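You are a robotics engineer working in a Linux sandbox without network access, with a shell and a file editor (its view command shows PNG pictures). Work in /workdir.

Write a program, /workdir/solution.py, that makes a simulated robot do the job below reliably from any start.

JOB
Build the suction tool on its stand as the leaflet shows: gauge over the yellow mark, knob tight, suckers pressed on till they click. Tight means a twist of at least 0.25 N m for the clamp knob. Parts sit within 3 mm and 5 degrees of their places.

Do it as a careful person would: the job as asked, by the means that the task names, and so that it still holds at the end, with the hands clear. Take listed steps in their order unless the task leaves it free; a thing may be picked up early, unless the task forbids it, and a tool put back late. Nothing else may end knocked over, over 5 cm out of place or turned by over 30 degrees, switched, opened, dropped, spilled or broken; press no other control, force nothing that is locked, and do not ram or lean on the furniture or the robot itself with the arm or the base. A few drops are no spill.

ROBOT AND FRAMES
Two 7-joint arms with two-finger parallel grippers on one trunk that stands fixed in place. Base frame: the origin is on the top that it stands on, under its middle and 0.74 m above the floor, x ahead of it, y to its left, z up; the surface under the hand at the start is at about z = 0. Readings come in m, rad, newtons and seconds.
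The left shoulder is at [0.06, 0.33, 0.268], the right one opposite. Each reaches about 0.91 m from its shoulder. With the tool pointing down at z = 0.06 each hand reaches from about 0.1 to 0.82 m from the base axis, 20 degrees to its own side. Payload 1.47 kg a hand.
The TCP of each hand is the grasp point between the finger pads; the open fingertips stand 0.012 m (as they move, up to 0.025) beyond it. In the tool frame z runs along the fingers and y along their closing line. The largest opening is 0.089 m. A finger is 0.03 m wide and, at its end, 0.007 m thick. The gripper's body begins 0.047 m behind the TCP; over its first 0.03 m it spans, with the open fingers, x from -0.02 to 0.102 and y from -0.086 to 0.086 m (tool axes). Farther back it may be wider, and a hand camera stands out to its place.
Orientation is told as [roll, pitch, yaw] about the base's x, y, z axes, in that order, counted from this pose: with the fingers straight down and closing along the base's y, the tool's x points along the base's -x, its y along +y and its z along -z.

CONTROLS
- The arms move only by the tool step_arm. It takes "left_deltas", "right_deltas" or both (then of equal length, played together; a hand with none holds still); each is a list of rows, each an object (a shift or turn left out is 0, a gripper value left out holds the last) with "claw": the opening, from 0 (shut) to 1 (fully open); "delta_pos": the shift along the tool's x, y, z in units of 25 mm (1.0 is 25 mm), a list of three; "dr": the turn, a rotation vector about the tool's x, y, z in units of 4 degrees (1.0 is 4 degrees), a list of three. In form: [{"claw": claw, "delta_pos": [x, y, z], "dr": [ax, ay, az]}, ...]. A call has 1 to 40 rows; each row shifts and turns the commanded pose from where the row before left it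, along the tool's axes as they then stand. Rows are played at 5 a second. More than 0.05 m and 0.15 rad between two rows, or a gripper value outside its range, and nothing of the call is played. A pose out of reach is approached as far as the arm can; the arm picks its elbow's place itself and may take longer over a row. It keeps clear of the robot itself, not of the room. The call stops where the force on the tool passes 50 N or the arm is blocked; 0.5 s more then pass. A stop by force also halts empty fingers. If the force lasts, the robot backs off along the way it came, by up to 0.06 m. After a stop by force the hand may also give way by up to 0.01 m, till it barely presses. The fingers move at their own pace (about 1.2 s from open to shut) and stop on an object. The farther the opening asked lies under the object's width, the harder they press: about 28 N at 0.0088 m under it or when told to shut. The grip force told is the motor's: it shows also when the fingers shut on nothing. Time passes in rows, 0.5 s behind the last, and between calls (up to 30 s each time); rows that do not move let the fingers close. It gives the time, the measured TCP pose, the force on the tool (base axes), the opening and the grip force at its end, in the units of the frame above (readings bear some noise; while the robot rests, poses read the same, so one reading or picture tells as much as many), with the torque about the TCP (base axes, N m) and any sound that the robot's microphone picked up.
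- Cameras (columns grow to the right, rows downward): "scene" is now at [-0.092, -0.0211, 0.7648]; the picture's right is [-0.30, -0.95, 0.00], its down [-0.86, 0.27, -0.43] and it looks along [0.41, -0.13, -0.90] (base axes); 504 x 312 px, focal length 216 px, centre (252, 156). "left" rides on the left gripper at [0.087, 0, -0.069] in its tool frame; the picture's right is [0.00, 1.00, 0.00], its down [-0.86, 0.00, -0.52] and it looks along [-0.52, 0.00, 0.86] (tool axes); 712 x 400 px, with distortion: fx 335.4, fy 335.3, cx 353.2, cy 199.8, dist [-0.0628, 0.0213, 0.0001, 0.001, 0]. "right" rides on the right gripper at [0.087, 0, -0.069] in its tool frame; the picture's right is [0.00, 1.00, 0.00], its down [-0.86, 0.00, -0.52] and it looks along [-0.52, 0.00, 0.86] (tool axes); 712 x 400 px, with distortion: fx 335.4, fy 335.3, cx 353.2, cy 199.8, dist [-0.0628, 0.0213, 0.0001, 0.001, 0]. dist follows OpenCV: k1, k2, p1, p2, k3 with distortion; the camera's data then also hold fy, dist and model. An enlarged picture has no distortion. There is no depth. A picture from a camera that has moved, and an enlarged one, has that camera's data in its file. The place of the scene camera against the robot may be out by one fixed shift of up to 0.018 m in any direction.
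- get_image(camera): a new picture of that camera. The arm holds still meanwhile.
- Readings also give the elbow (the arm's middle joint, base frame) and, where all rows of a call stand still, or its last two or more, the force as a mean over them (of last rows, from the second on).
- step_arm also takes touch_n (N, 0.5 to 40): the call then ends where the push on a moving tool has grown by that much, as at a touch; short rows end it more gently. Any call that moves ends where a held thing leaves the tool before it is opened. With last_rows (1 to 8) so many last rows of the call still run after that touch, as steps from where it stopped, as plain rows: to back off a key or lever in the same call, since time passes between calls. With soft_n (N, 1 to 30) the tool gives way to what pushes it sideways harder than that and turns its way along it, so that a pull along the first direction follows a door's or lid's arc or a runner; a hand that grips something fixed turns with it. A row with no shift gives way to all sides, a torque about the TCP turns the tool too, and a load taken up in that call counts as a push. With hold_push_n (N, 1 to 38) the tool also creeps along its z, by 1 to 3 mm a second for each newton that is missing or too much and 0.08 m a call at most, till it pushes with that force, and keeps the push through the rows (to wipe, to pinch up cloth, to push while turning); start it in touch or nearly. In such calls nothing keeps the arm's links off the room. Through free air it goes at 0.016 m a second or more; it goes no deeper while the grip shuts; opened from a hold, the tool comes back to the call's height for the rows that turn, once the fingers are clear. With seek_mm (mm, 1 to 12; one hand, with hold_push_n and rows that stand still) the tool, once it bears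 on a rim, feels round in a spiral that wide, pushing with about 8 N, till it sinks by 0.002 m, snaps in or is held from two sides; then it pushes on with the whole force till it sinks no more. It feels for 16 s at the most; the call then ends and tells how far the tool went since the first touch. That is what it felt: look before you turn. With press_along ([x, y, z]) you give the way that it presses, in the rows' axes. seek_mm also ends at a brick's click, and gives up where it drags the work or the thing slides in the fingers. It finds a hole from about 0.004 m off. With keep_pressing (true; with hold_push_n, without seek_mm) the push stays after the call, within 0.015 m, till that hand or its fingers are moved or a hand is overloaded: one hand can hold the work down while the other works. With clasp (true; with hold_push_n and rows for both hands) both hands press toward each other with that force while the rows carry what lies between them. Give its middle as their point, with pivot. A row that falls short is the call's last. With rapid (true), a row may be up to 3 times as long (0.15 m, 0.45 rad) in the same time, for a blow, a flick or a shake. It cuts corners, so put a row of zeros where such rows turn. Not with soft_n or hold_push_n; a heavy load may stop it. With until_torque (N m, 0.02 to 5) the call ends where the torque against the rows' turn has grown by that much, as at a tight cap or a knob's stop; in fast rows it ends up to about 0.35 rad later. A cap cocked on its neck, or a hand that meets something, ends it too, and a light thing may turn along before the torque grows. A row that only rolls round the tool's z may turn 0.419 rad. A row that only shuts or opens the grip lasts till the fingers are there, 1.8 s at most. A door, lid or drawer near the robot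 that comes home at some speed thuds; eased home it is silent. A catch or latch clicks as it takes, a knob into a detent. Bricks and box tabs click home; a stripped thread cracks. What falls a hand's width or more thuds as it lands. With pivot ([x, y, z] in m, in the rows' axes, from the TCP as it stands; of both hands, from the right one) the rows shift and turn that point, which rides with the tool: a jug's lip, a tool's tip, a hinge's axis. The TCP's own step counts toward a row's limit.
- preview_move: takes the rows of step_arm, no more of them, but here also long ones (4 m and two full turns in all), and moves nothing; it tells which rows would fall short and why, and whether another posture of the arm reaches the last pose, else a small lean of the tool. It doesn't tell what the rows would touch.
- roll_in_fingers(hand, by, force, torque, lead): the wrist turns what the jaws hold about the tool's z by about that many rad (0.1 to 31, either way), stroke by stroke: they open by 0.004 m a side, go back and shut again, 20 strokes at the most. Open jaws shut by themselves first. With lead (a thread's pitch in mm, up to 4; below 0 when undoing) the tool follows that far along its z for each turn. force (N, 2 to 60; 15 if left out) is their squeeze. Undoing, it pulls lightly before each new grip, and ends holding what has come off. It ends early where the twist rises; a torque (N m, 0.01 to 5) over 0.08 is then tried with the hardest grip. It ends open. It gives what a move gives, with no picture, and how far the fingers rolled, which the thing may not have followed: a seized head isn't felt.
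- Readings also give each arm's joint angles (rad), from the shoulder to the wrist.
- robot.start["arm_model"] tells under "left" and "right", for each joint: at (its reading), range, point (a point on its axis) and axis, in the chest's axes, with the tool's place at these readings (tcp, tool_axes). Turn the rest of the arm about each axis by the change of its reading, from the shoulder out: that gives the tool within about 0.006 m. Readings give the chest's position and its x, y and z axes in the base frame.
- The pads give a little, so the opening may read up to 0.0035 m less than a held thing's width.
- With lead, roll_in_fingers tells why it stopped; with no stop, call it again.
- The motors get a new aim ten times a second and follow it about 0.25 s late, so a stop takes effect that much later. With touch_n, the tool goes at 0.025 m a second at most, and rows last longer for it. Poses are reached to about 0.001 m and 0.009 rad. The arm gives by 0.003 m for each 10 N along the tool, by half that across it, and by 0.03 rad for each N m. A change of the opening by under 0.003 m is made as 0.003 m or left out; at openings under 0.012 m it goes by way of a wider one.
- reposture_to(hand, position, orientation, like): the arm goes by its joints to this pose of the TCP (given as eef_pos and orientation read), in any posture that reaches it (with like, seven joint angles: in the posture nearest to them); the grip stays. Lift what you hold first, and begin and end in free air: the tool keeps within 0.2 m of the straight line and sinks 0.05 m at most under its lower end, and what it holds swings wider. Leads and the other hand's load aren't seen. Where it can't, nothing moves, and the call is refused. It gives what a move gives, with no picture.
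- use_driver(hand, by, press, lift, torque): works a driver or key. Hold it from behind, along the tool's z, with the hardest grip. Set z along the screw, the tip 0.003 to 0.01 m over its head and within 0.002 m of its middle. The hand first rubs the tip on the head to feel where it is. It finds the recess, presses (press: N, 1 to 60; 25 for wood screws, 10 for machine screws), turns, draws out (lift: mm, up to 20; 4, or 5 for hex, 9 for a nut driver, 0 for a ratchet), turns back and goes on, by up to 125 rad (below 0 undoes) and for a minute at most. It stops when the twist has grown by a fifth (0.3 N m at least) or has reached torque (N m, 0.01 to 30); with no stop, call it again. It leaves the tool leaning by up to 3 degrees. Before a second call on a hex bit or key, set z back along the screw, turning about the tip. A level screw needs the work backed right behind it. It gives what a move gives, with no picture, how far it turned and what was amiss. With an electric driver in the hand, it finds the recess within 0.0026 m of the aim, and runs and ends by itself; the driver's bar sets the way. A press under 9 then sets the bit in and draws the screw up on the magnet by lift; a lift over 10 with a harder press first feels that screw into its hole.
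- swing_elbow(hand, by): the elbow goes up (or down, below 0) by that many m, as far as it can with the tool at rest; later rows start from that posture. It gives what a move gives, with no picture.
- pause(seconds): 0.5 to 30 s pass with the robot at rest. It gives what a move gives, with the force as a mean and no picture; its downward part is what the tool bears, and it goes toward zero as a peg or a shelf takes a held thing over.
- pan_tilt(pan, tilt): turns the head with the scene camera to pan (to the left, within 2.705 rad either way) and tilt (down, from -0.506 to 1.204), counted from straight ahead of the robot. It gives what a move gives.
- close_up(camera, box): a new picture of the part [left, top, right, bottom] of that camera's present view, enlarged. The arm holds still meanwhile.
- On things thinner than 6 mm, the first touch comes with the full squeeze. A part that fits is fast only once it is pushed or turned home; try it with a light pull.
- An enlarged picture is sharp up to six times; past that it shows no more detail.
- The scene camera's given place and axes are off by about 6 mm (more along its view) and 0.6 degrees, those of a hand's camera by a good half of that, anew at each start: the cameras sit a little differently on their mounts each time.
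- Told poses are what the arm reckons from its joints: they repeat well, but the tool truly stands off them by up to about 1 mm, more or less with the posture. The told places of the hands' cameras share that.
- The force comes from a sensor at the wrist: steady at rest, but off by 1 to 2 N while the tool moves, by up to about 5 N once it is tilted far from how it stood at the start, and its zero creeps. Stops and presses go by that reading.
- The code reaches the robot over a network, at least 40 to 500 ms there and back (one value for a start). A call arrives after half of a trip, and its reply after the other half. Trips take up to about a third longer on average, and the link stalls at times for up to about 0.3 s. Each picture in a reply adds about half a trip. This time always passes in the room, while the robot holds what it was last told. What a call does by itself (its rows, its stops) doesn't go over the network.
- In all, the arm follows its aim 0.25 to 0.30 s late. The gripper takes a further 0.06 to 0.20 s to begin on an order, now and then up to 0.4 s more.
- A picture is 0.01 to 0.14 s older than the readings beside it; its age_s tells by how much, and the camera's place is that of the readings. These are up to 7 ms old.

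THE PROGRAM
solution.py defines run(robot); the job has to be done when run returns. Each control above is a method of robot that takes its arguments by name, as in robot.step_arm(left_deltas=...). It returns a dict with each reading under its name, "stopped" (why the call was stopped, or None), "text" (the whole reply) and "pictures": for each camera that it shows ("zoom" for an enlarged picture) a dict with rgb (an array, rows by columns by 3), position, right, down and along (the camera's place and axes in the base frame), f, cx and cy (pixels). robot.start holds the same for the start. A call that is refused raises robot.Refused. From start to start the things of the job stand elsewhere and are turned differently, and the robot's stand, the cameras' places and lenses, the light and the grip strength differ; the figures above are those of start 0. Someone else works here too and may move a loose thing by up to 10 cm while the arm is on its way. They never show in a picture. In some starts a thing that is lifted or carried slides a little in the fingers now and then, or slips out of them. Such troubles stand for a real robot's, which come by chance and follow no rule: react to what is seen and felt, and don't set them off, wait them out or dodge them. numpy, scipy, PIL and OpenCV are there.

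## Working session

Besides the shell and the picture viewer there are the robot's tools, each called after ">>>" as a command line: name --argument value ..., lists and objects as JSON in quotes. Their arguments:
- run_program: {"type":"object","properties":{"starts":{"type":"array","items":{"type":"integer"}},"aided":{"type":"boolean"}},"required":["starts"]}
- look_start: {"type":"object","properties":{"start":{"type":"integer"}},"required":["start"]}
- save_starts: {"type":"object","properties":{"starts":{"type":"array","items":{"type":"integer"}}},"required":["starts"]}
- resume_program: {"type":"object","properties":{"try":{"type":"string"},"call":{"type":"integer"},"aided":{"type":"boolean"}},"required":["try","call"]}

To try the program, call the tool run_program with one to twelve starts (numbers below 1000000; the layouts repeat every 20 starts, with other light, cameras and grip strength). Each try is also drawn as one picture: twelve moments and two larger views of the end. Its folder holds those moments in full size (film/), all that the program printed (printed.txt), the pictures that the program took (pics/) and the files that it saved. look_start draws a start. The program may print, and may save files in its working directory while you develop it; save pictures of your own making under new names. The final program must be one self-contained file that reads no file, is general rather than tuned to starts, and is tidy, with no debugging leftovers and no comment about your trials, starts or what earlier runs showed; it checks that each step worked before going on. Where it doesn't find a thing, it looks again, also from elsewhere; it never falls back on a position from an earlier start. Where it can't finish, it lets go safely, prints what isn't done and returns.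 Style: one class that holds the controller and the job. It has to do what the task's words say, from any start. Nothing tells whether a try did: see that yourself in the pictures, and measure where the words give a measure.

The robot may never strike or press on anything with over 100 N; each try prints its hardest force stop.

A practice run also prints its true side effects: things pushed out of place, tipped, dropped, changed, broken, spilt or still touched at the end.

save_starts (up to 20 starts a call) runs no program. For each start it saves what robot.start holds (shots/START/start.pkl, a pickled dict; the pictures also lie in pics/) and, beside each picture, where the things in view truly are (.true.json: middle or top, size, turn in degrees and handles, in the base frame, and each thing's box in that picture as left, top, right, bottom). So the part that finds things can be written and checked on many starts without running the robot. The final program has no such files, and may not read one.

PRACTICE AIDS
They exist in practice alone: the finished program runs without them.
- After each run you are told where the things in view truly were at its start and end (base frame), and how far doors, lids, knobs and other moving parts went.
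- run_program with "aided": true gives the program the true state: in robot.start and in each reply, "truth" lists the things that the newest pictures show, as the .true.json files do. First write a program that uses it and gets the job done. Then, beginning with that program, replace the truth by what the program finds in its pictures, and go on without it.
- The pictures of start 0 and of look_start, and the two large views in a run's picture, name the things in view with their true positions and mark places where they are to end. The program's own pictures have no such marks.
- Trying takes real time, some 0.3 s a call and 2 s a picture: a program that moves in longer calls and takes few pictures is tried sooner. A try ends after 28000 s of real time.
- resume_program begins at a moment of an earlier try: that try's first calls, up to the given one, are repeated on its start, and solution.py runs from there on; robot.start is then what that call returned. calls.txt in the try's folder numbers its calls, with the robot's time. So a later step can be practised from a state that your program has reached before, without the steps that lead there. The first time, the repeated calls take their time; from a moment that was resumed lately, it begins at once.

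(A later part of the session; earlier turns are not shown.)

```bash
cd /workdir && ls && ls dev && ls runs | tail -30 && wc -l dev/p*.py solution.py
```

```text
__pycache__
dev
pics
runs
shots
solution.py
start0
L.py
X0.pkl
base.py
cal5.npy
dims.py
e1.py
e2.py
e3.py
e4.py
e5.py
final.py
layouts.pkl
lg.py
mk.sh
mont.py
p1_geo.py
p2_models.py
p3_fit.py
p4_find.py
p5_job.py
p5_old.txt
p6_dev.py
p7_drop.py
pic.py
scenes0.png
scenes1.png
st.py
sv.py
t.png
t.py
t2.png
t2.py
t3.png
tlying.py
tplan.py
tsurvey.py
018_start20
019_start20
020_start0
021_start0
022_start1
022_start4
023_start0
023_start2
023_start3
023_start5
023_start6
023_start7
024_start0
024_start2
024_start3
024_start6
025_start1
025_start12
025_start4
025_start9
026_start25
026_start28
026_start29
026_start30
026_start31
026_start32
026_start33
026_start34
026_start35
026_start36
   134 dev/p1_geo.py
   162 dev/p2_models.py
   172 dev/p3_fit.py
   151 dev/p4_find.py
   787 dev/p5_job.py
    65 dev/p6_dev.py
    23 dev/p7_drop.py
     7 dev/pic.py
  1471 solution.py
  2972 total
```

```bash
cd /workdir && cat dev/p1_geo.py dev/p2_models.py
```

```text
import itertools
import re

import cv2
import numpy as np
from scipy.optimize import least_squares
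from scipy.spatial import ConvexHull
from scipy.spatial.transform import Rotation

MM = 0.001
DEG = np.pi / 180
UP = np.array([0.0, 0.0, 1.0])
DOWN = np.diag([-1.0, 1.0, -1.0, 1.0])


# ---------------------------------------------------------------- poses (4 x 4 matrices)

def pose(position=(0, 0, 0), turn=(0, 0, 0)):
    result = np.eye(4)
    result[:3, :3] = Rotation.from_rotvec(turn).as_matrix()
    result[:3, 3] = position
    return result


def level(x, y, z, yaw):
    return pose((x, y, z), (0, 0, yaw))


def moved(start, shift=(0, 0, 0), turn=(0, 0, 0)):
    """The pose shifted along, and turned in place about, the base's axes."""
    result = pose(start[:3, 3] + shift, turn)
    result[:3, :3] = result[:3, :3] @ start[:3, :3]
    return result


def apply(frame, points):
    return np.asarray(points) @ frame[:3, :3].T + frame[:3, 3]


def inverse(frame):
    return np.linalg.inv(frame)


def turn_between(start, end):
    return Rotation.from_matrix(end[:3, :3] @ start[:3, :3].T).as_rotvec()


def distance(start, end):
    return np.linalg.norm(end[:3, 3] - start[:3, 3])


def yaw_of(frame):
    return np.arctan2(frame[1, 0], frame[0, 0])


def tilt_of(frame):
    return np.arccos(np.clip(frame[2, 2], -1, 1))


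def wrap(angle, period=2 * np.pi):
    return (angle + period / 2) % period - period / 2


def unit(vectors):
    return vectors / np.maximum(np.linalg.norm(vectors, axis=-1, keepdims=True), 1e-12)


# ---------------------------------------------------------------- shapes (drawn in mm)

# For each colour: the picture layer that shows it, and the sign of its contrast there.
COLOURS = {"black": (0, -1), "white": (0, 1), "metal": (0, 0),
           "blue": (1, -1), "slate": (1, -1), "brass": (1, 1), "red": (2, 1)}


def ring(radius, z, x=0.0, y=0.0, corners=24, phase=0.0):
    angles = phase + np.arange(corners) * 2 * np.pi / corners
    return np.column_stack([x + radius * np.cos(angles), y + radius * np.sin(angles),
                            np.full(corners, float(z))])


def oblong(length, width, z, x=0.0, y=0.0, corner=0.0, steps=2):
    points = []
    for quarter, (sx, sy) in enumerate([(1, 1), (-1, 1), (-1, -1), (1, -1)]):
        for angle in (quarter + np.linspace(0, 1, steps if corner else 1)) * np.pi / 2:
            points.append([x + sx * (length / 2 - corner) + corner * np.cos(angle),
                           y + sy * (width / 2 - corner) + corner * np.sin(angle), z])
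    return np.array(points)


def solid(colour, *outlines):
    """A convex body round the outlines, with its edges and the faces on both sides of each."""
    points = np.vstack(outlines) * MM
    hull = ConvexHull(points)
    edges = []
    for face, (corners, others) in enumerate(zip(hull.simplices, hull.neighbors)):
        for k, other in enumerate(others):
            one, two = hull.equations[face, :3], hull.equations[other, :3]
            if other > face and one @ two < 0.99999:
                edges.append((*points[np.delete(corners, k)], one, two, one + two))
    return {"colour": colour, "edges": edges, "points": points[hull.vertices],
            "planes": np.unique(hull.equations.round(7), axis=0)}


def mark(colour, outline):
    """A flat marking or a hole's rim, drawn anticlockwise as seen from its open side."""
    points = np.asarray(outline, float) * MM
    following = np.roll(points, -1, axis=0)
    normal = unit(np.cross(points, following).sum(axis=0))
    return {"colour": colour,
            "edges": [(a, b, normal, -normal, np.cross(b - a, normal)) for a, b in zip(points, following)]}


def chamfered(length, width, height, chamfer, y=0.0):
    inner = length - 2 * chamfer, width - 2 * chamfer
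    return [*(oblong(*inner, z, y=y) for z in (0, height)),
            *(oblong(length, width, z, y=y, corner=chamfer) for z in (chamfer, height - chamfer))]


def shape(*pieces, spacing=1.2, creases=True):
    """Join solids and marks, and spread sample points along all their edges."""
    rows = []
    for piece in pieces:
        for a, b, one, two, out in piece["edges"]:
            length = np.linalg.norm(b - a)
            count = int(np.ceil(length / (spacing * MM)))
            rows += [[*(a + (b - a) * (k + 0.5) / count), *(b - a) / count, *one, *two, *out,
                      *COLOURS[piece["colour"]], "planes" not in piece] for k in range(count)]
    rows = np.array(rows)
    solids = [piece for piece in pieces if "planes" in piece]
    return {"point": rows[:, 0:3], "step": rows[:, 3:6], "one": rows[:, 6:9], "two": rows[:, 9:12],
            "out": rows[:, 12:15], "layer": rows[:, 15].astype(int), "sign": rows[:, 16],
            "marked": rows[:, 17] > 0, "creases": creases, "solids": solids,
            "corners": np.vstack([piece["points"] for piece in solids])}


def turned(colour, *profile, x=0.0, y=0.0, corners=24, phase=0.0):
    return solid(colour, *(ring(radius, z, x, y, corners, phase) for radius, z in profile))


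def stub(colour, *profile, corners=24):
    """A turned piece that lies along x, at half the block's height."""
    return solid(colour, *(ring(radius, x, corners=corners)[:, [2, 0, 1]] + (0, 0, 12) for radius, x in profile))


def lobe(number, z):
    angles = (number + np.array([-0.38, -0.12, 0.12, 0.38])) * 2 * np.pi / 7
    radii = np.array([18, 21, 21, 18])
    return np.column_stack([radii * np.cos(angles), radii * np.sin(angles), np.full(4, z)])


def holes(z, wider=0.0):
    return [ring(radius + wider, z, y=y) for radius, y in ((3.45, -18), (4.65, 0), (3.45, 18))]


def sucker(squash=1.0):
    profiles = ([(9, 0), (9, 13)], [(9, 10.6), (13.55, 13.6), (9, 16.6)],
                [(9, 16.8), (14.1, 19.8), (9, 22.8)], [(9, 23), (15, 28.4)])
    return shape(*(solid("blue", *(ring(radius, z, corners=32) * (1, squash, 1) for radius, z in profile))
                   for profile in profiles))


# Every shape stands on z = 0. The yellow mark and the gauge lie along x, the pins along y.
NIPPLES = [(x, y) for x in (-34, 34) for y in (-59, 59)]
STAND = shape(
    solid("slate", *chamfered(110, 110, 7.7, 1.5)),
    mark("brass", [(52.5, -17.4, 8), (52.5, 17.4, 8), (28, 0, 8)]),
    turned("metal", (22.5, 7.7), (22.5, 29)),
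    turned("red", (30.6, 28.6), (31.3, 29.3), (31.3, 49.3), (30.6, 50), corners=40),
    *(turned("metal", (3, 50), (3, 80.8), (2, 81.8), y=y) for y in (-18, 18)),
    turned("metal", (4, 50), (4, 97.5), (3, 98.5)))
SHAPES = {
    "block": shape(
        solid("black", *(oblong(44, 56, z, corner=4, steps=4) for z in (0, 23.6))),
        *(mark("black", rim) for rim in holes(23.7)),
        stub("white", (11, 23), (11, 32)),
        stub("brass", (7, -22), (7, -26.2), corners=6),
        stub("brass", (5, -26.2), (3.7, -39.9))),
    "frame": shape(
        solid("metal", *(oblong(39.5, 95.6, z, corner=0.7) for z in (0, 9.8))),
        *(mark("metal", rim) for rim in holes(9.9)),
        *(solid("metal", *chamfered(92, 22, 10, 2, y)) for y in (-59, 59)),
        *(mark("black", oblong(46, 6, 10.1, y=y)) for y in (-59, 59)),
        *(turned("brass", (7.8, 10), (7.8, 14), x=x, y=y, corners=6, phase=30 * DEG) for x, y in NIPPLES),
        *(turned("brass", (3.45, 14), (3.45, 22.7), (2.3, 23.8), x=x, y=y) for x, y in NIPPLES)),
    "knob": shape(
        *(solid("black", lobe(k, 8.5), lobe(k, 20.5)) for k in range(7)),
        solid("black", *(lobe(k, z)[[0, 3]] for k in range(7) for z in (8.5, 20.5))),
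        turned("black", (11, 0), (11, 8.5)),
        mark("brass", ring(6.2, 20.9)), creases=False),
    "sucker": sucker(),
}

# width: across the pads; tips: the fingertips' height over the part's foot; asked: the opening that
# holds it; yaw: the tool's turn against the part; alike: in how many turns it looks the same; seat:
# its foot's height when it is on; rests: the tilts (degrees) in which it is looked for on the bench;
# halfway: the tilts in which it is let go on the way from upside down to upright.
PARTS = {
    "block": {"width": 0.056, "tips": 0.004, "asked": 0.0, "yaw": 0, "alike": 1, "seat": 0.050,
              "rests": [0], "halfway": [-74]},
    "frame": {"width": 0.040, "tips": 0.0015, "asked": 0.0, "yaw": 90 * DEG, "alike": 2, "seat": 0.074,
              "rests": [0], "halfway": []},
    "knob": {"width": 0.040, "tips": 0.006, "asked": 0.0, "yaw": 90 * DEG, "alike": 7, "seat": 0.084,
             "rests": [0, 42, 180, 90], "halfway": [-70, 70]},
    "sucker": {"width": 0.030, "tips": 0.010, "asked": 0.016, "yaw": 0, "alike": 24, "seat": 0.088,
               "rests": [0, 84, 71.5, 180], "halfway": [-84, 84]},
}
OVERTURNED = pose((0, 0, 0.0236), (np.pi, 0, 0))
MIDDLE = np.array([0.0, 0.0, 0.014])


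def lowest(kind, place):
    return apply(place, SHAPES[kind]["corners"])[:, 2].min()


def tipped(kind, tilt, spin=0.0):
    """The part tipped (degrees) about the line of its grip, resting on z = 0 with its middle over the origin."""
    place = pose(turn=(0, tilt * DEG, 0)) @ level(*-MIDDLE, spin - PARTS[kind]["yaw"])
    return moved(place, -lowest(kind, place) * UP)


def on_leaflet(points):
    """Places on the leaflet's face (to the right of and up from the middle of its foot), in its frame."""
    return np.array([(-up * np.sin(30 * DEG), right, up * np.cos(30 * DEG)) for right, up in points])


# The leaflet faces along x. Its blue drawings serve to find it.
LEAFLET = shape(
    solid("white", on_leaflet([(-210, 0), (210, 0), (210, 305), (-210, 305)]), [(-193, -210, 0), (-193, 210, 0)]),
    *(mark("blue", on_leaflet(drawing)) for drawing in (
        [(58, 98), (66, 84), (184, 84), (193, 98), (174, 116), (76, 116)],
        [(58, 32), (76, 14), (175, 14), (194, 32), (182, 47), (68, 47)],
        [(-74, 35), (-17, 14), (21, 45), (-36, 62)],
        [(-197, 189), (-144, 168), (-108, 198), (-159, 215)],
        [(-97, 168), (-43, 148), (-6, 179), (-60, 196)],
        [(12, 164), (54, 147), (87, 172), (44, 186)],
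        [(-185, 27), (-146, 12), (-119, 35), (-157, 47)])), spacing=6)


# The robot's fixed parts, what bounds the bench (in the stand's frame), and each arm as it stands parked.
POSTS = shape(turned("metal", (70, 0), (70, 800), x=-80, corners=12),
              *(turned("metal", (radius, 0), (radius, top), x=60, y=y, corners=12)
                for y in (-330, 330) for radius, top in ((65, 12), (50, 330))), spacing=100)
WALLS = shape(solid("metal", *(oblong(200, 2000, z, x=-430) for z in (0, 900))),
              *(solid("metal", *(oblong(2000, 200, z, y=y) for z in (0, 900))) for y in (-780, 780)), spacing=500)
PARKED = {hand: shape(solid("metal", ring(120, 215, 60, side * 330), ring(120, 600, 30, side * 345)),
                      turned("metal", (150, 595), (150, 900), x=270, y=side * 215, corners=12), spacing=100)
          for hand, side in (("left", 1), ("right", -1))}


def fingertip(opening):
    """How far the fingertips stand beyond the TCP: the fingers swing on links of 55 mm."""
    return np.sqrt(0.055 ** 2 - (opening / 2 - 0.0089) ** 2) - 0.030


def finger_pieces(opening):
    """The fingers and their links, each as a pair of sections (tool frame, mm)."""
    inner, tip = opening / 2 / MM, fingertip(opening) / MM
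    knee = 86 - 0.55 * (44.4 - inner)
    return [[oblong(width, outer - start, z, y=side * (start + outer) / 2) for width, start, outer, z in sections]
            for side in (-1, 1) for sections in (
                [(30, inner, inner + 7, tip), (30, inner, inner + 7, tip - 10)],
                [(30, inner, inner + 13, tip - 10), (30, inner, inner + 13, tip - 42)],
                [(28, inner, inner + 15, tip - 42), (28, 0.8 * inner, inner + 18, -47)],
                [(14, inner, inner + 15, tip - 42), (14, knee - 20, knee, tip - 74)],
                [(14, knee - 20, knee, tip - 74), (14, 50, 54, -88)])]


def fingers(opening):
    return shape(*(solid("black", *sections) for sections in finger_pieces(opening)), spacing=100)


def gripper_points(opening):
    """Points all over the outside of the gripper, its camera and the wrist (tool frame)."""
    body = [(oblong(50, 104, -46, x=3), oblong(74, 92, -152)), (oblong(26, 40, -81, x=-46), oblong(26, 40, -118, x=-46)),
            (oblong(36, 28, -65, x=92), oblong(36, 28, -97, x=92)), (oblong(10, 12, -83, x=80), oblong(10, 12, -122, x=36))]
    points = [ring(44, z, corners=12) for z in range(-165, -300, -25)]
    for near, far in [*finger_pieces(opening), *body]:
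        sizes = np.linalg.norm([near[1] - near[0], near[3] - near[0], far[0] - near[0]], axis=1)
        u, v, w = np.meshgrid(*(np.linspace(0, 1, int(size / 12) + 2) for size in sizes), indexing="ij")
        u, v, w = (share[(u % 1 == 0) | (v % 1 == 0) | (w == 0)][:, None] for share in (u, v, w))
        corner = (1 - w) * near[:, None] + w * far[:, None]
        points.append(corner[0] + u * (corner[1] - corner[0]) + v * (corner[3] - corner[0]))
    return np.vstack(points) * MM


def clearance(points, things, enough=0.03):
    """The least gap between the points and the things, as far as it is under what is enough."""
    gap = enough
    for model, place in things:
        local = apply(inverse(place), points)
        low, high = model["corners"].min(axis=0) - gap, model["corners"].max(axis=0) + gap
        local = local[np.all((local > low) & (local < high), axis=1)]
        for piece in model["solids"] if len(local) else []:
            gap = min(gap, (local @ piece["planes"][:, :3].T + piece["planes"][:, 3]).max(axis=1).min())
    return gap
```

```bash
cd /workdir && cat dev/p3_fit.py dev/p4_find.py
```

```text
# ---------------------------------------------------------------- pictures

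def make_view(picture, correction):
    """A picture as layers (brightness, yellow against blue, red against green, deep blue) with its camera."""
    rgb = picture["rgb"].astype(np.float32)
    brightest = rgb.max(axis=2)
    grey = (rgb.min(axis=2) > 0.65 * brightest) & (brightest > 40) & (brightest < 240)
    if grey.mean() > 0.02:
        cast = np.median(rgb[grey], axis=0)
        rgb *= cast.mean() / cast
    red, green, blue = cv2.split(cv2.GaussianBlur(rgb, (0, 0), 0.8))
    told = np.eye(4)
    told[:3] = np.column_stack([picture[key] for key in ("right", "down", "along", "position")])
    told[:3, :3] = Rotation.from_matrix(told[:3, :3]).as_matrix()
    layers = [(red + green + blue) / 3, (red + green) / 2 - blue, red - green, blue - 2.2 * red]
    return {"layers": cv2.merge(layers), "told": told, "camera": told @ correction, "size": np.array(rgb.shape[1::-1]),
            "f": picture["f"], "centre": np.array([picture["cx"], picture["cy"]]) - 0.5}


def project(view, points):
    local = apply(inverse(view["camera"]), points)
    return view["centre"] + view["f"] * local[..., :2] / np.maximum(local[..., 2:], 1e-3)


def on_plane(view, pixels, height):
    flat = (np.asarray(pixels, float) - view["centre"]) / view["f"]
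    rays = np.concatenate([flat, np.ones(flat.shape[:-1] + (1,))], axis=-1) @ view["camera"][:3, :3].T
    eye = view["camera"][:3, 3]
    return eye + rays * (height - eye[2]) / np.minimum(rays[..., 2:], -1e-3)


def in_picture(view, pixels, margin=3):
    return np.all((pixels > margin) & (pixels < view["size"] - 1 - margin), axis=-1)


def ray_hits(piece, eye, points, reach, inset):
    """Whether the rays from the eye through the points meet the solid within reach times their length."""
    planes = piece["planes"]
    gap = -(planes[:, :3] @ eye + planes[:, 3] + inset)
    rate = (points - eye) @ planes[:, :3].T
    along = gap / np.where(np.abs(rate) < 1e-12, 1e-12, rate)
    enter = np.where(rate < 0, along, 0).max(axis=1)
    return enter < np.minimum(np.where(rate >= 0, along, np.inf).min(axis=1), reach)


def visible_edges(view, model, place, others=()):
    """The model's edge samples that this view can show, with the contrast to expect across each."""
    eye = view["camera"][:3, 3]
    ray = model["point"] - apply(inverse(place), eye)
    one, two = (np.sum(ray * model[side], axis=1) < 0 for side in ("one", "two"))
    crease = one & two & (np.sum(model["one"] * model["two"], axis=1) < 0.85) & model["creases"]
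    index = np.flatnonzero(np.where(model["marked"], one, (one != two) | crease))
    points = apply(place, model["point"][index])
    across = unit(np.cross(ray[index], model["step"][index]))
    across *= np.sign(np.sum(across * model["out"][index], axis=1))[:, None]
    beside = points + 0.5 * MM * across @ place[:3, :3].T
    layer, sign = model["layer"][index], model["sign"][index]
    seen, plain, on_slate = in_picture(view, project(view, points)), crease[index], np.zeros(len(index), bool)
    for body, at in [(model, place), *others]:
        back = inverse(at)
        for piece in body["solids"]:
            seen &= ~ray_hits(piece, apply(back, eye), apply(back, points), 1.0,
                              0.15 * MM if body is model else 0.0)
            alike = (layer == COLOURS[piece["colour"]][0]) & (sign == COLOURS[piece["colour"]][1])
            alike &= ~model["marked"][index] & ray_hits(piece, apply(back, eye), apply(back, beside), np.inf, 0.0)
            if piece["colour"] == "slate" and body is not model:
                on_slate |= alike
            else:
                plain |= alike
    layer, sign = np.where(on_slate, 3, layer), np.where(on_slate, 1, sign)
    index, plain = index[seen], plain[seen]
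    ends = [project(view, apply(place, model["point"][index] + side * model["step"][index] / 2))
            for side in (-1, 1)]
    return {"point": model["point"][index], "step": model["step"][index], "out": model["out"][index],
            "layer": np.where(plain, 0, layer[seen]), "sign": np.where(plain, 0, sign[seen]),
            "weight": np.linalg.norm(ends[1] - ends[0], axis=1) * np.where(plain, 0.3, 1.0),
            "outline": ~plain}


def edge_normals(view, edges, place):
    """Pixels and outward picture normals of the samples, and how a shift in space moves them."""
    points = apply(place, edges["point"])
    ray = points - view["camera"][:3, 3]
    across = unit(np.cross(ray, edges["step"] @ place[:3, :3].T))
    across *= np.sign(np.sum(across * (edges["out"] @ place[:3, :3].T), axis=1))[:, None]
    flat = across @ view["camera"][:3, :2]
    size = np.maximum(np.linalg.norm(flat, axis=1, keepdims=True), 1e-6)
    gain = view["f"] / (ray @ view["camera"][:3, 2])[:, None] / size
    return project(view, points), flat / size, across * gain


def match_edges(view, edges, pixels, normals, width):
    """For each sample, the offset (px) and the strength (0 to 1) of the likeliest edge across it."""
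    reach = int(2.5 * width) + 3
    offsets = np.arange(-reach, reach + 1)
    line = pixels[:, None] + offsets[None, :, None] * normals[:, None]
    aside = normals[:, None, ::-1] * (1, -1)
    values = sum(cv2.remap(view["layers"], (line + k * aside).astype(np.float32), None,
                           cv2.INTER_LINEAR, borderMode=cv2.BORDER_REPLICATE) for k in (-1, 0, 1)) / 3
    rows = np.arange(len(pixels))
    profile = values[rows, :, edges["layer"]]
    fall = profile[:, :-2] - profile[:, 2:]
    sign = edges["sign"][:, None]
    fall = np.where(sign == 0, np.abs(fall), fall * sign)
    contrast = np.maximum(fall / (values[:, 1:-1, 0] + 15), 0)[:, 1:-1]
    before, middle, after = fall[:, :-2], fall[:, 1:-1], fall[:, 2:]
    strength = contrast ** 2 / (contrast ** 2 + 0.1 ** 2) * ((middle >= before) & (middle > after))
    spot = offsets[2:-2] + 0.5 * (after - before) / np.maximum(2 * middle - before - after, 1e-6)
    best = np.argmax(strength * np.exp(-0.5 * np.minimum(spot / width, 6) ** 2), axis=1)
    return np.clip(spot[rows, best], -reach, reach), strength[rows, best]


def fit(view, model, guess, spread, others=(), reach=2.0, axes=np.eye(3)):
    """Fit the model's edges to the picture, from within about reach mm.

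    spread is how far the pose may lie from the guess: three shifts (mm) and three turns (degrees)
    about the axes. Gives the pose and the share of its outline that was found.
    """
    scale = np.array(spread, float) * np.repeat([MM, DEG], 3)
    change, place, share = np.zeros(6), guess, 0.0
    width = reach * MM * view["f"] / distance(view["camera"], guess)
    for step, width in enumerate(np.r_[np.geomspace(max(width, 1.5), 1.2, 9), [1.2] * 3]):
        if step % 4 == 0:
            edges = visible_edges(view, model, place, others)
            if edges["weight"][edges["outline"]].sum() < 30:
                return guess, 0.0
        pixels, normals, pull = edge_normals(view, edges, place)
        offset, strength = match_edges(view, edges, pixels, normals, width)
        lever = edges["point"] @ place[:3, :3].T
        slope = np.hstack([pull @ axes, np.cross(lever, pull) @ axes]) * scale
        update = np.zeros(6)
        for _ in range(3):
            miss = (offset - slope @ update) / width
            weight = edges["weight"] * strength / (1 + miss ** 2) ** 2 / (5 * width ** 2)
            update = np.linalg.solve((slope.T * weight) @ slope + np.eye(6),
                                     slope.T @ (weight * offset) - change)
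        change += update
        place = moved(guess, axes @ (change * scale)[:3], axes @ (change * scale)[3:])
        found = strength / (1 + (offset / 2.0) ** 4)
        share = np.average(found, weights=edges["weight"] * edges["outline"])
    return place, share


def search(view, model, guesses, reach, others=(), slack=0.7):
    """Slide each guess over its level by up to reach mm; gives the one whose outline is best borne out."""
    per_mm = MM * view["f"] / distance(view["camera"], guesses[0])
    blur = max(1.0, slack * per_mm, reach * per_mm / 20)
    smooth = cv2.GaussianBlur(view["layers"], (0, 0), blur)
    slopes = np.stack([cv2.Sobel(smooth, cv2.CV_32F, 1, 0), cv2.Sobel(smooth, cv2.CV_32F, 0, 1)], axis=-1)
    slopes *= blur / 8 / (smooth[:, :, :1, None] + 15)
    side = np.arange(-reach, reach + 1e-6, 1.3 * blur / per_mm) * MM
    shifts = np.array([(x, y, 0) for x in side for y in side])
    best, best_score = guesses[0], -np.inf
    for guess in guesses:
        edges = visible_edges(view, model, guess, others)
        weight = np.cumsum(edges["weight"] * edges["outline"])
        if not len(weight) or weight[-1] < 10:
            continue
        chosen = np.searchsorted(weight, (np.arange(150) + 0.5) / 150 * weight[-1])
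        edges = {key: value[chosen] for key, value in edges.items()}
        normals = edge_normals(view, edges, guess)[1]
        pixels = project(view, apply(guess, edges["point"]) + shifts[:, None])
        u, v = np.moveaxis(np.clip(pixels.round().astype(int), 0, view["size"] - 1), -1, 0)
        slope = slopes[v, u, edges["layer"]]
        fall = -np.sum(slope * normals, axis=-1)
        fall = np.where(edges["sign"] == 0, 0.5 * np.abs(fall), np.maximum(fall * edges["sign"], 0))
        scores = np.mean(fall ** 2 / (np.sum(slope ** 2, axis=-1) + 0.06 ** 2) * in_picture(view, pixels), axis=1)
        if scores.max() > best_score:
            best, best_score = moved(guess, shifts[scores.argmax()]), scores.max()
    return best


def stitched(tiles):
    """One picture from overlapping enlargements of one view, with their exposures evened out."""
    cx, cy = (max(tile[key] for tile in tiles) for key in ("cx", "cy"))
    corners = np.array([(round(cy - tile["cy"]), round(cx - tile["cx"])) for tile in tiles])
    canvas = np.zeros((*(corners.max(axis=0) + tiles[0]["rgb"].shape[:2]), 3), np.float32)
    for tile, (top, left) in zip(tiles, corners):
        patch = canvas[top:top + tile["rgb"].shape[0], left:left + tile["rgb"].shape[1]]
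        shared = patch.any(axis=2)
        patch[:] = tile["rgb"] * (patch[shared].sum() / tile["rgb"][shared].sum() if shared.any() else 1.0)
    return {**tiles[0], "rgb": canvas, "cx": cx, "cy": cy}


def covered(view, things, colours=tuple(COLOURS), margin=2):
    """The part of the picture that these things take up with their pieces of these colours."""
    mask, back = np.zeros(view["size"][::-1], np.uint8), inverse(view["camera"])
    for model, place in things:
        for piece in model["solids"]:
            points = apply(place, piece["points"])
            if apply(back, points)[:, 2].min() < 0.01:
                points = np.linspace(points[:, None], points[None], 12).reshape(-1, 3)
                points = points[apply(back, points)[:, 2] > 0.01]
            if piece["colour"] in colours and len(points):
                cv2.fillConvexPoly(mask, cv2.convexHull(project(view, points).round().astype(np.int32)), 1)
    return cv2.dilate(mask, np.ones((2 * margin + 1,) * 2, np.uint8)) > 0


def blobs(view, colour, height, smallest, largest, known=(), hiding=tuple(COLOURS)):
    """Pixels of the patches of a colour and a size (mm across, if at this height); the largest first."""
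    bright, yellow, red, deep = cv2.split(view["layers"])
    if colour == "black":
        small = cv2.resize(np.clip(bright, 0, 255).astype(np.uint8), None, fx=0.125, fy=0.125)
        window = int(0.07 * view["f"] / view["camera"][2, 3] / 8) * 2 + 3
        ground = cv2.resize(cv2.medianBlur(small, window), bright.shape[::-1])
        mask = (bright < 0.55 * ground) & (np.abs(yellow) < 0.3 * (bright + 15))
    else:
        mask = {"blue": -yellow / 0.35, "brass": yellow / 0.4, "red": red / 0.7}[colour] > bright + 15
    if colour == "blue":
        mask &= (deep > 0.25 * (bright + 15)) | ~covered(view, known)
        hiding = ("blue", "white")
    mask &= ~covered(view, known, hiding)
    mask = cv2.morphologyEx(mask.astype(np.uint8), cv2.MORPH_OPEN, np.ones((3, 3)))
    _, _, stats, middles = cv2.connectedComponentsWithStats(mask)
    points = on_plane(view, middles[1:], height)
    depth = (points - view["camera"][:3, 3]) @ view["camera"][:3, 2]
    size = np.sqrt(stats[1:, cv2.CC_STAT_AREA]) * depth / view["f"] / MM
    whole = in_picture(view, stats[1:, :2], 0) & in_picture(view, stats[1:, :2] + stats[1:, 2:4], -1)
    fitting = whole & (size > smallest) & (size < largest) & (np.hypot(*points[:, :2].T) < 1.1)
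    fitting &= (points[:, 0] > 0.02) | (colour != "black")
    return middles[1:][fitting][np.argsort(-size[fitting])]


def best_fit(view, model, guesses, reach, others=(), slack=0.7, spread=(5, 5, 0, 0, 0, 8)):
    found = search(view, model, guesses, reach, others, slack)
    return fit(view, model, found, spread, others, reach=2.5 * slack)


def find_stand(view):
    results = [best_fit(view, STAND, [level(x, y, 0, yaw) for yaw in np.arange(0, 360, 5) * DEG], 6, slack=1.5)
               for x, y, _ in on_plane(view, blobs(view, "red", 0.045, 35, 80)[:4], 0.045)]
    place, share = max(results, key=lambda result: result[1], default=(None, 0))
    return place if share > 0.5 else None


def find_leaflet(view):
    drawing = on_leaflet([(126, 100)])[0] * MM
    for point in on_plane(view, blobs(view, "blue", drawing[2], 35, 85)[:8], drawing[2]):
        facing = np.arctan2(*(view["camera"][:3, 3] - point)[1::-1])
        guesses = [level(*point, facing + turn) @ pose(-drawing) for turn in np.arange(-100, 101, 4) * DEG]
        place, share = best_fit(view, LEAFLET, guesses, 15, slack=5, spread=(20, 20, 5, 0.5, 0.5, 5))
        if share > 0.4:
            return level(*place[:2, 3], 0, yaw_of(place))
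    return None


def guesses_at(view, kind, pixel, tilt, height):
    """Poses of a part whose middle shows at this pixel, tipped by the tilt and resting at the height."""
    flat = tilt % 180 == 0
    period = 360 / PARTS[kind]["alike"]
    spins = [0] if kind == "sucker" else np.arange(0, period - 1, 6.5 if flat else 13) * DEG
    sides = [0] if flat else np.arange(0, 360, 45 if tilt < 30 else 15 if kind == "sucker" else 24) * DEG
    rests = [tipped(kind, tilt, spin) for spin in spins]
    return [level(*on_plane(view, pixel, height + apply(rest, MIDDLE)[2])[:2], height, side) @ rest
            for rest in rests for side in sides]


def frame_guesses(view, pixels, tilt, height):
    """Poses of the frame that put two of its nipples, level at the height, on two of these pixels."""
    guesses, nipples = [], np.array([(x, y, 15) for x, y in NIPPLES]) * MM
    for one, two in itertools.permutations(on_plane(view, pixels, height + 0.015), 2):
        for a, b in itertools.combinations(nipples, 2):
            if abs(np.linalg.norm(two - one) - np.linalg.norm(b - a)) < 0.008:
                yaw = np.arctan2(*(two - one)[1::-1]) - np.arctan2(*(b - a)[1::-1])
                guesses += [level(*(one + two) / 2, yaw) @ pose(turn=unit(b - a) * lean * DEG) @ pose(-(a + b) / 2)
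                            for lean in {tilt, -tilt}]
    return [guess for guess in guesses if lowest("frame", guess) > -0.01]


def locate(view, kind, pixels, others, tilts, heights=(0.0,), spread=(5, 5, 0, 0, 0, 8), around=None):
    """What explains a patch best, as (share, kind, pose). Tilts are tried in turn until one fits well."""
    best = 0.0, kind, None
    for tilt, height in itertools.product(tilts, heights):
        if best[0] > 0.8:
            break
        guesses = (frame_guesses(view, pixels, tilt, height) if kind == "frame"
                   else guesses_at(view, kind, pixels, tilt, height))
        guesses = [guess for guess in guesses if (around is None or np.hypot(*(guess - around)[:2, 3]) < 0.13)
                   and in_picture(view, project(view, apply(guess, SHAPES[kind]["corners"]))).mean() > 0.9]
        if guesses:
            place, share = best_fit(view, SHAPES[kind], guesses, 6, others, 1.0, spread)
            shown, whole = (len(visible_edges(view, SHAPES[kind], place, hiding)["point"]) for hiding in (others, ()))
            if clearance(apply(place, SHAPES[kind]["corners"]), others) > -0.006:
                best = max(best, (share * min(1, shown / (0.7 * whole + 1)), kind, place), key=lambda find: find[0])
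    return best


def find_parts(view, known, kinds):
    """Parts of these kinds that lie on the bench, as (share, kind, pose)."""
    found = []

    def things():
        return [*known, *((SHAPES[kind], place) for _, kind, place in found)]

    def accept(pixels, *candidates):
        finds = [locate(view, kind, pixels, things(), PARTS[kind]["rests"]) for kind in candidates if kind in kinds]
        found.extend(sorted((find for find in finds if find[0] > 0.55), key=lambda find: -find[0])[:1])

    for pixel in blobs(view, "blue", 0.02, 12, 40, known)[:8]:
        accept(pixel, "sucker")
    for pixel in blobs(view, "black", 0.015, 22, 75, things())[:6]:
        accept(pixel, "knob", "block")
    accept(blobs(view, "brass", 0.015, 6, 22, things())[:12], "frame")
    return found


def find_strays(view, known, kind, stand):
    """Parts of a kind that lie on the stand or lean against it, as (share, kind, pose)."""
    colour, smallest, largest = {"sucker": ("blue", 12, 60), "frame": ("brass", 5, 30)}.get(kind, ("black", 18, 110))
    patches = blobs(view, colour, 0.04, smallest, largest, known, (colour, "white"))
    tilts = [0, 20, 42, *PARTS[kind]["rests"][1:]]
    finds = [locate(view, kind, pixels, known, list(dict.fromkeys(tilts)), (0.085, 0.003, 0.055, 0.028, 0.1),
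                    (6, 6, 15, 12, 12, 12), stand) for pixels in ([patches[:8]] if kind == "frame" else patches[:3])]
    return [find for find in finds if find[0] > 0.55]


def overturned(view, block):
    """Whether the block shows its underside, where its holes are countersunk."""
    hole, rim, face = (np.mean(view["layers"][(*project(view, apply(block, np.vstack(holes(23.7, wider)) * MM))
                                               .round().astype(int).clip(0, view["size"] - 1).T[::-1], 0)])
                       for wider in (-2, 0.7, 2.5))
    return face - hole > 4 and rim - hole < 0.7 * (face - hole)
```

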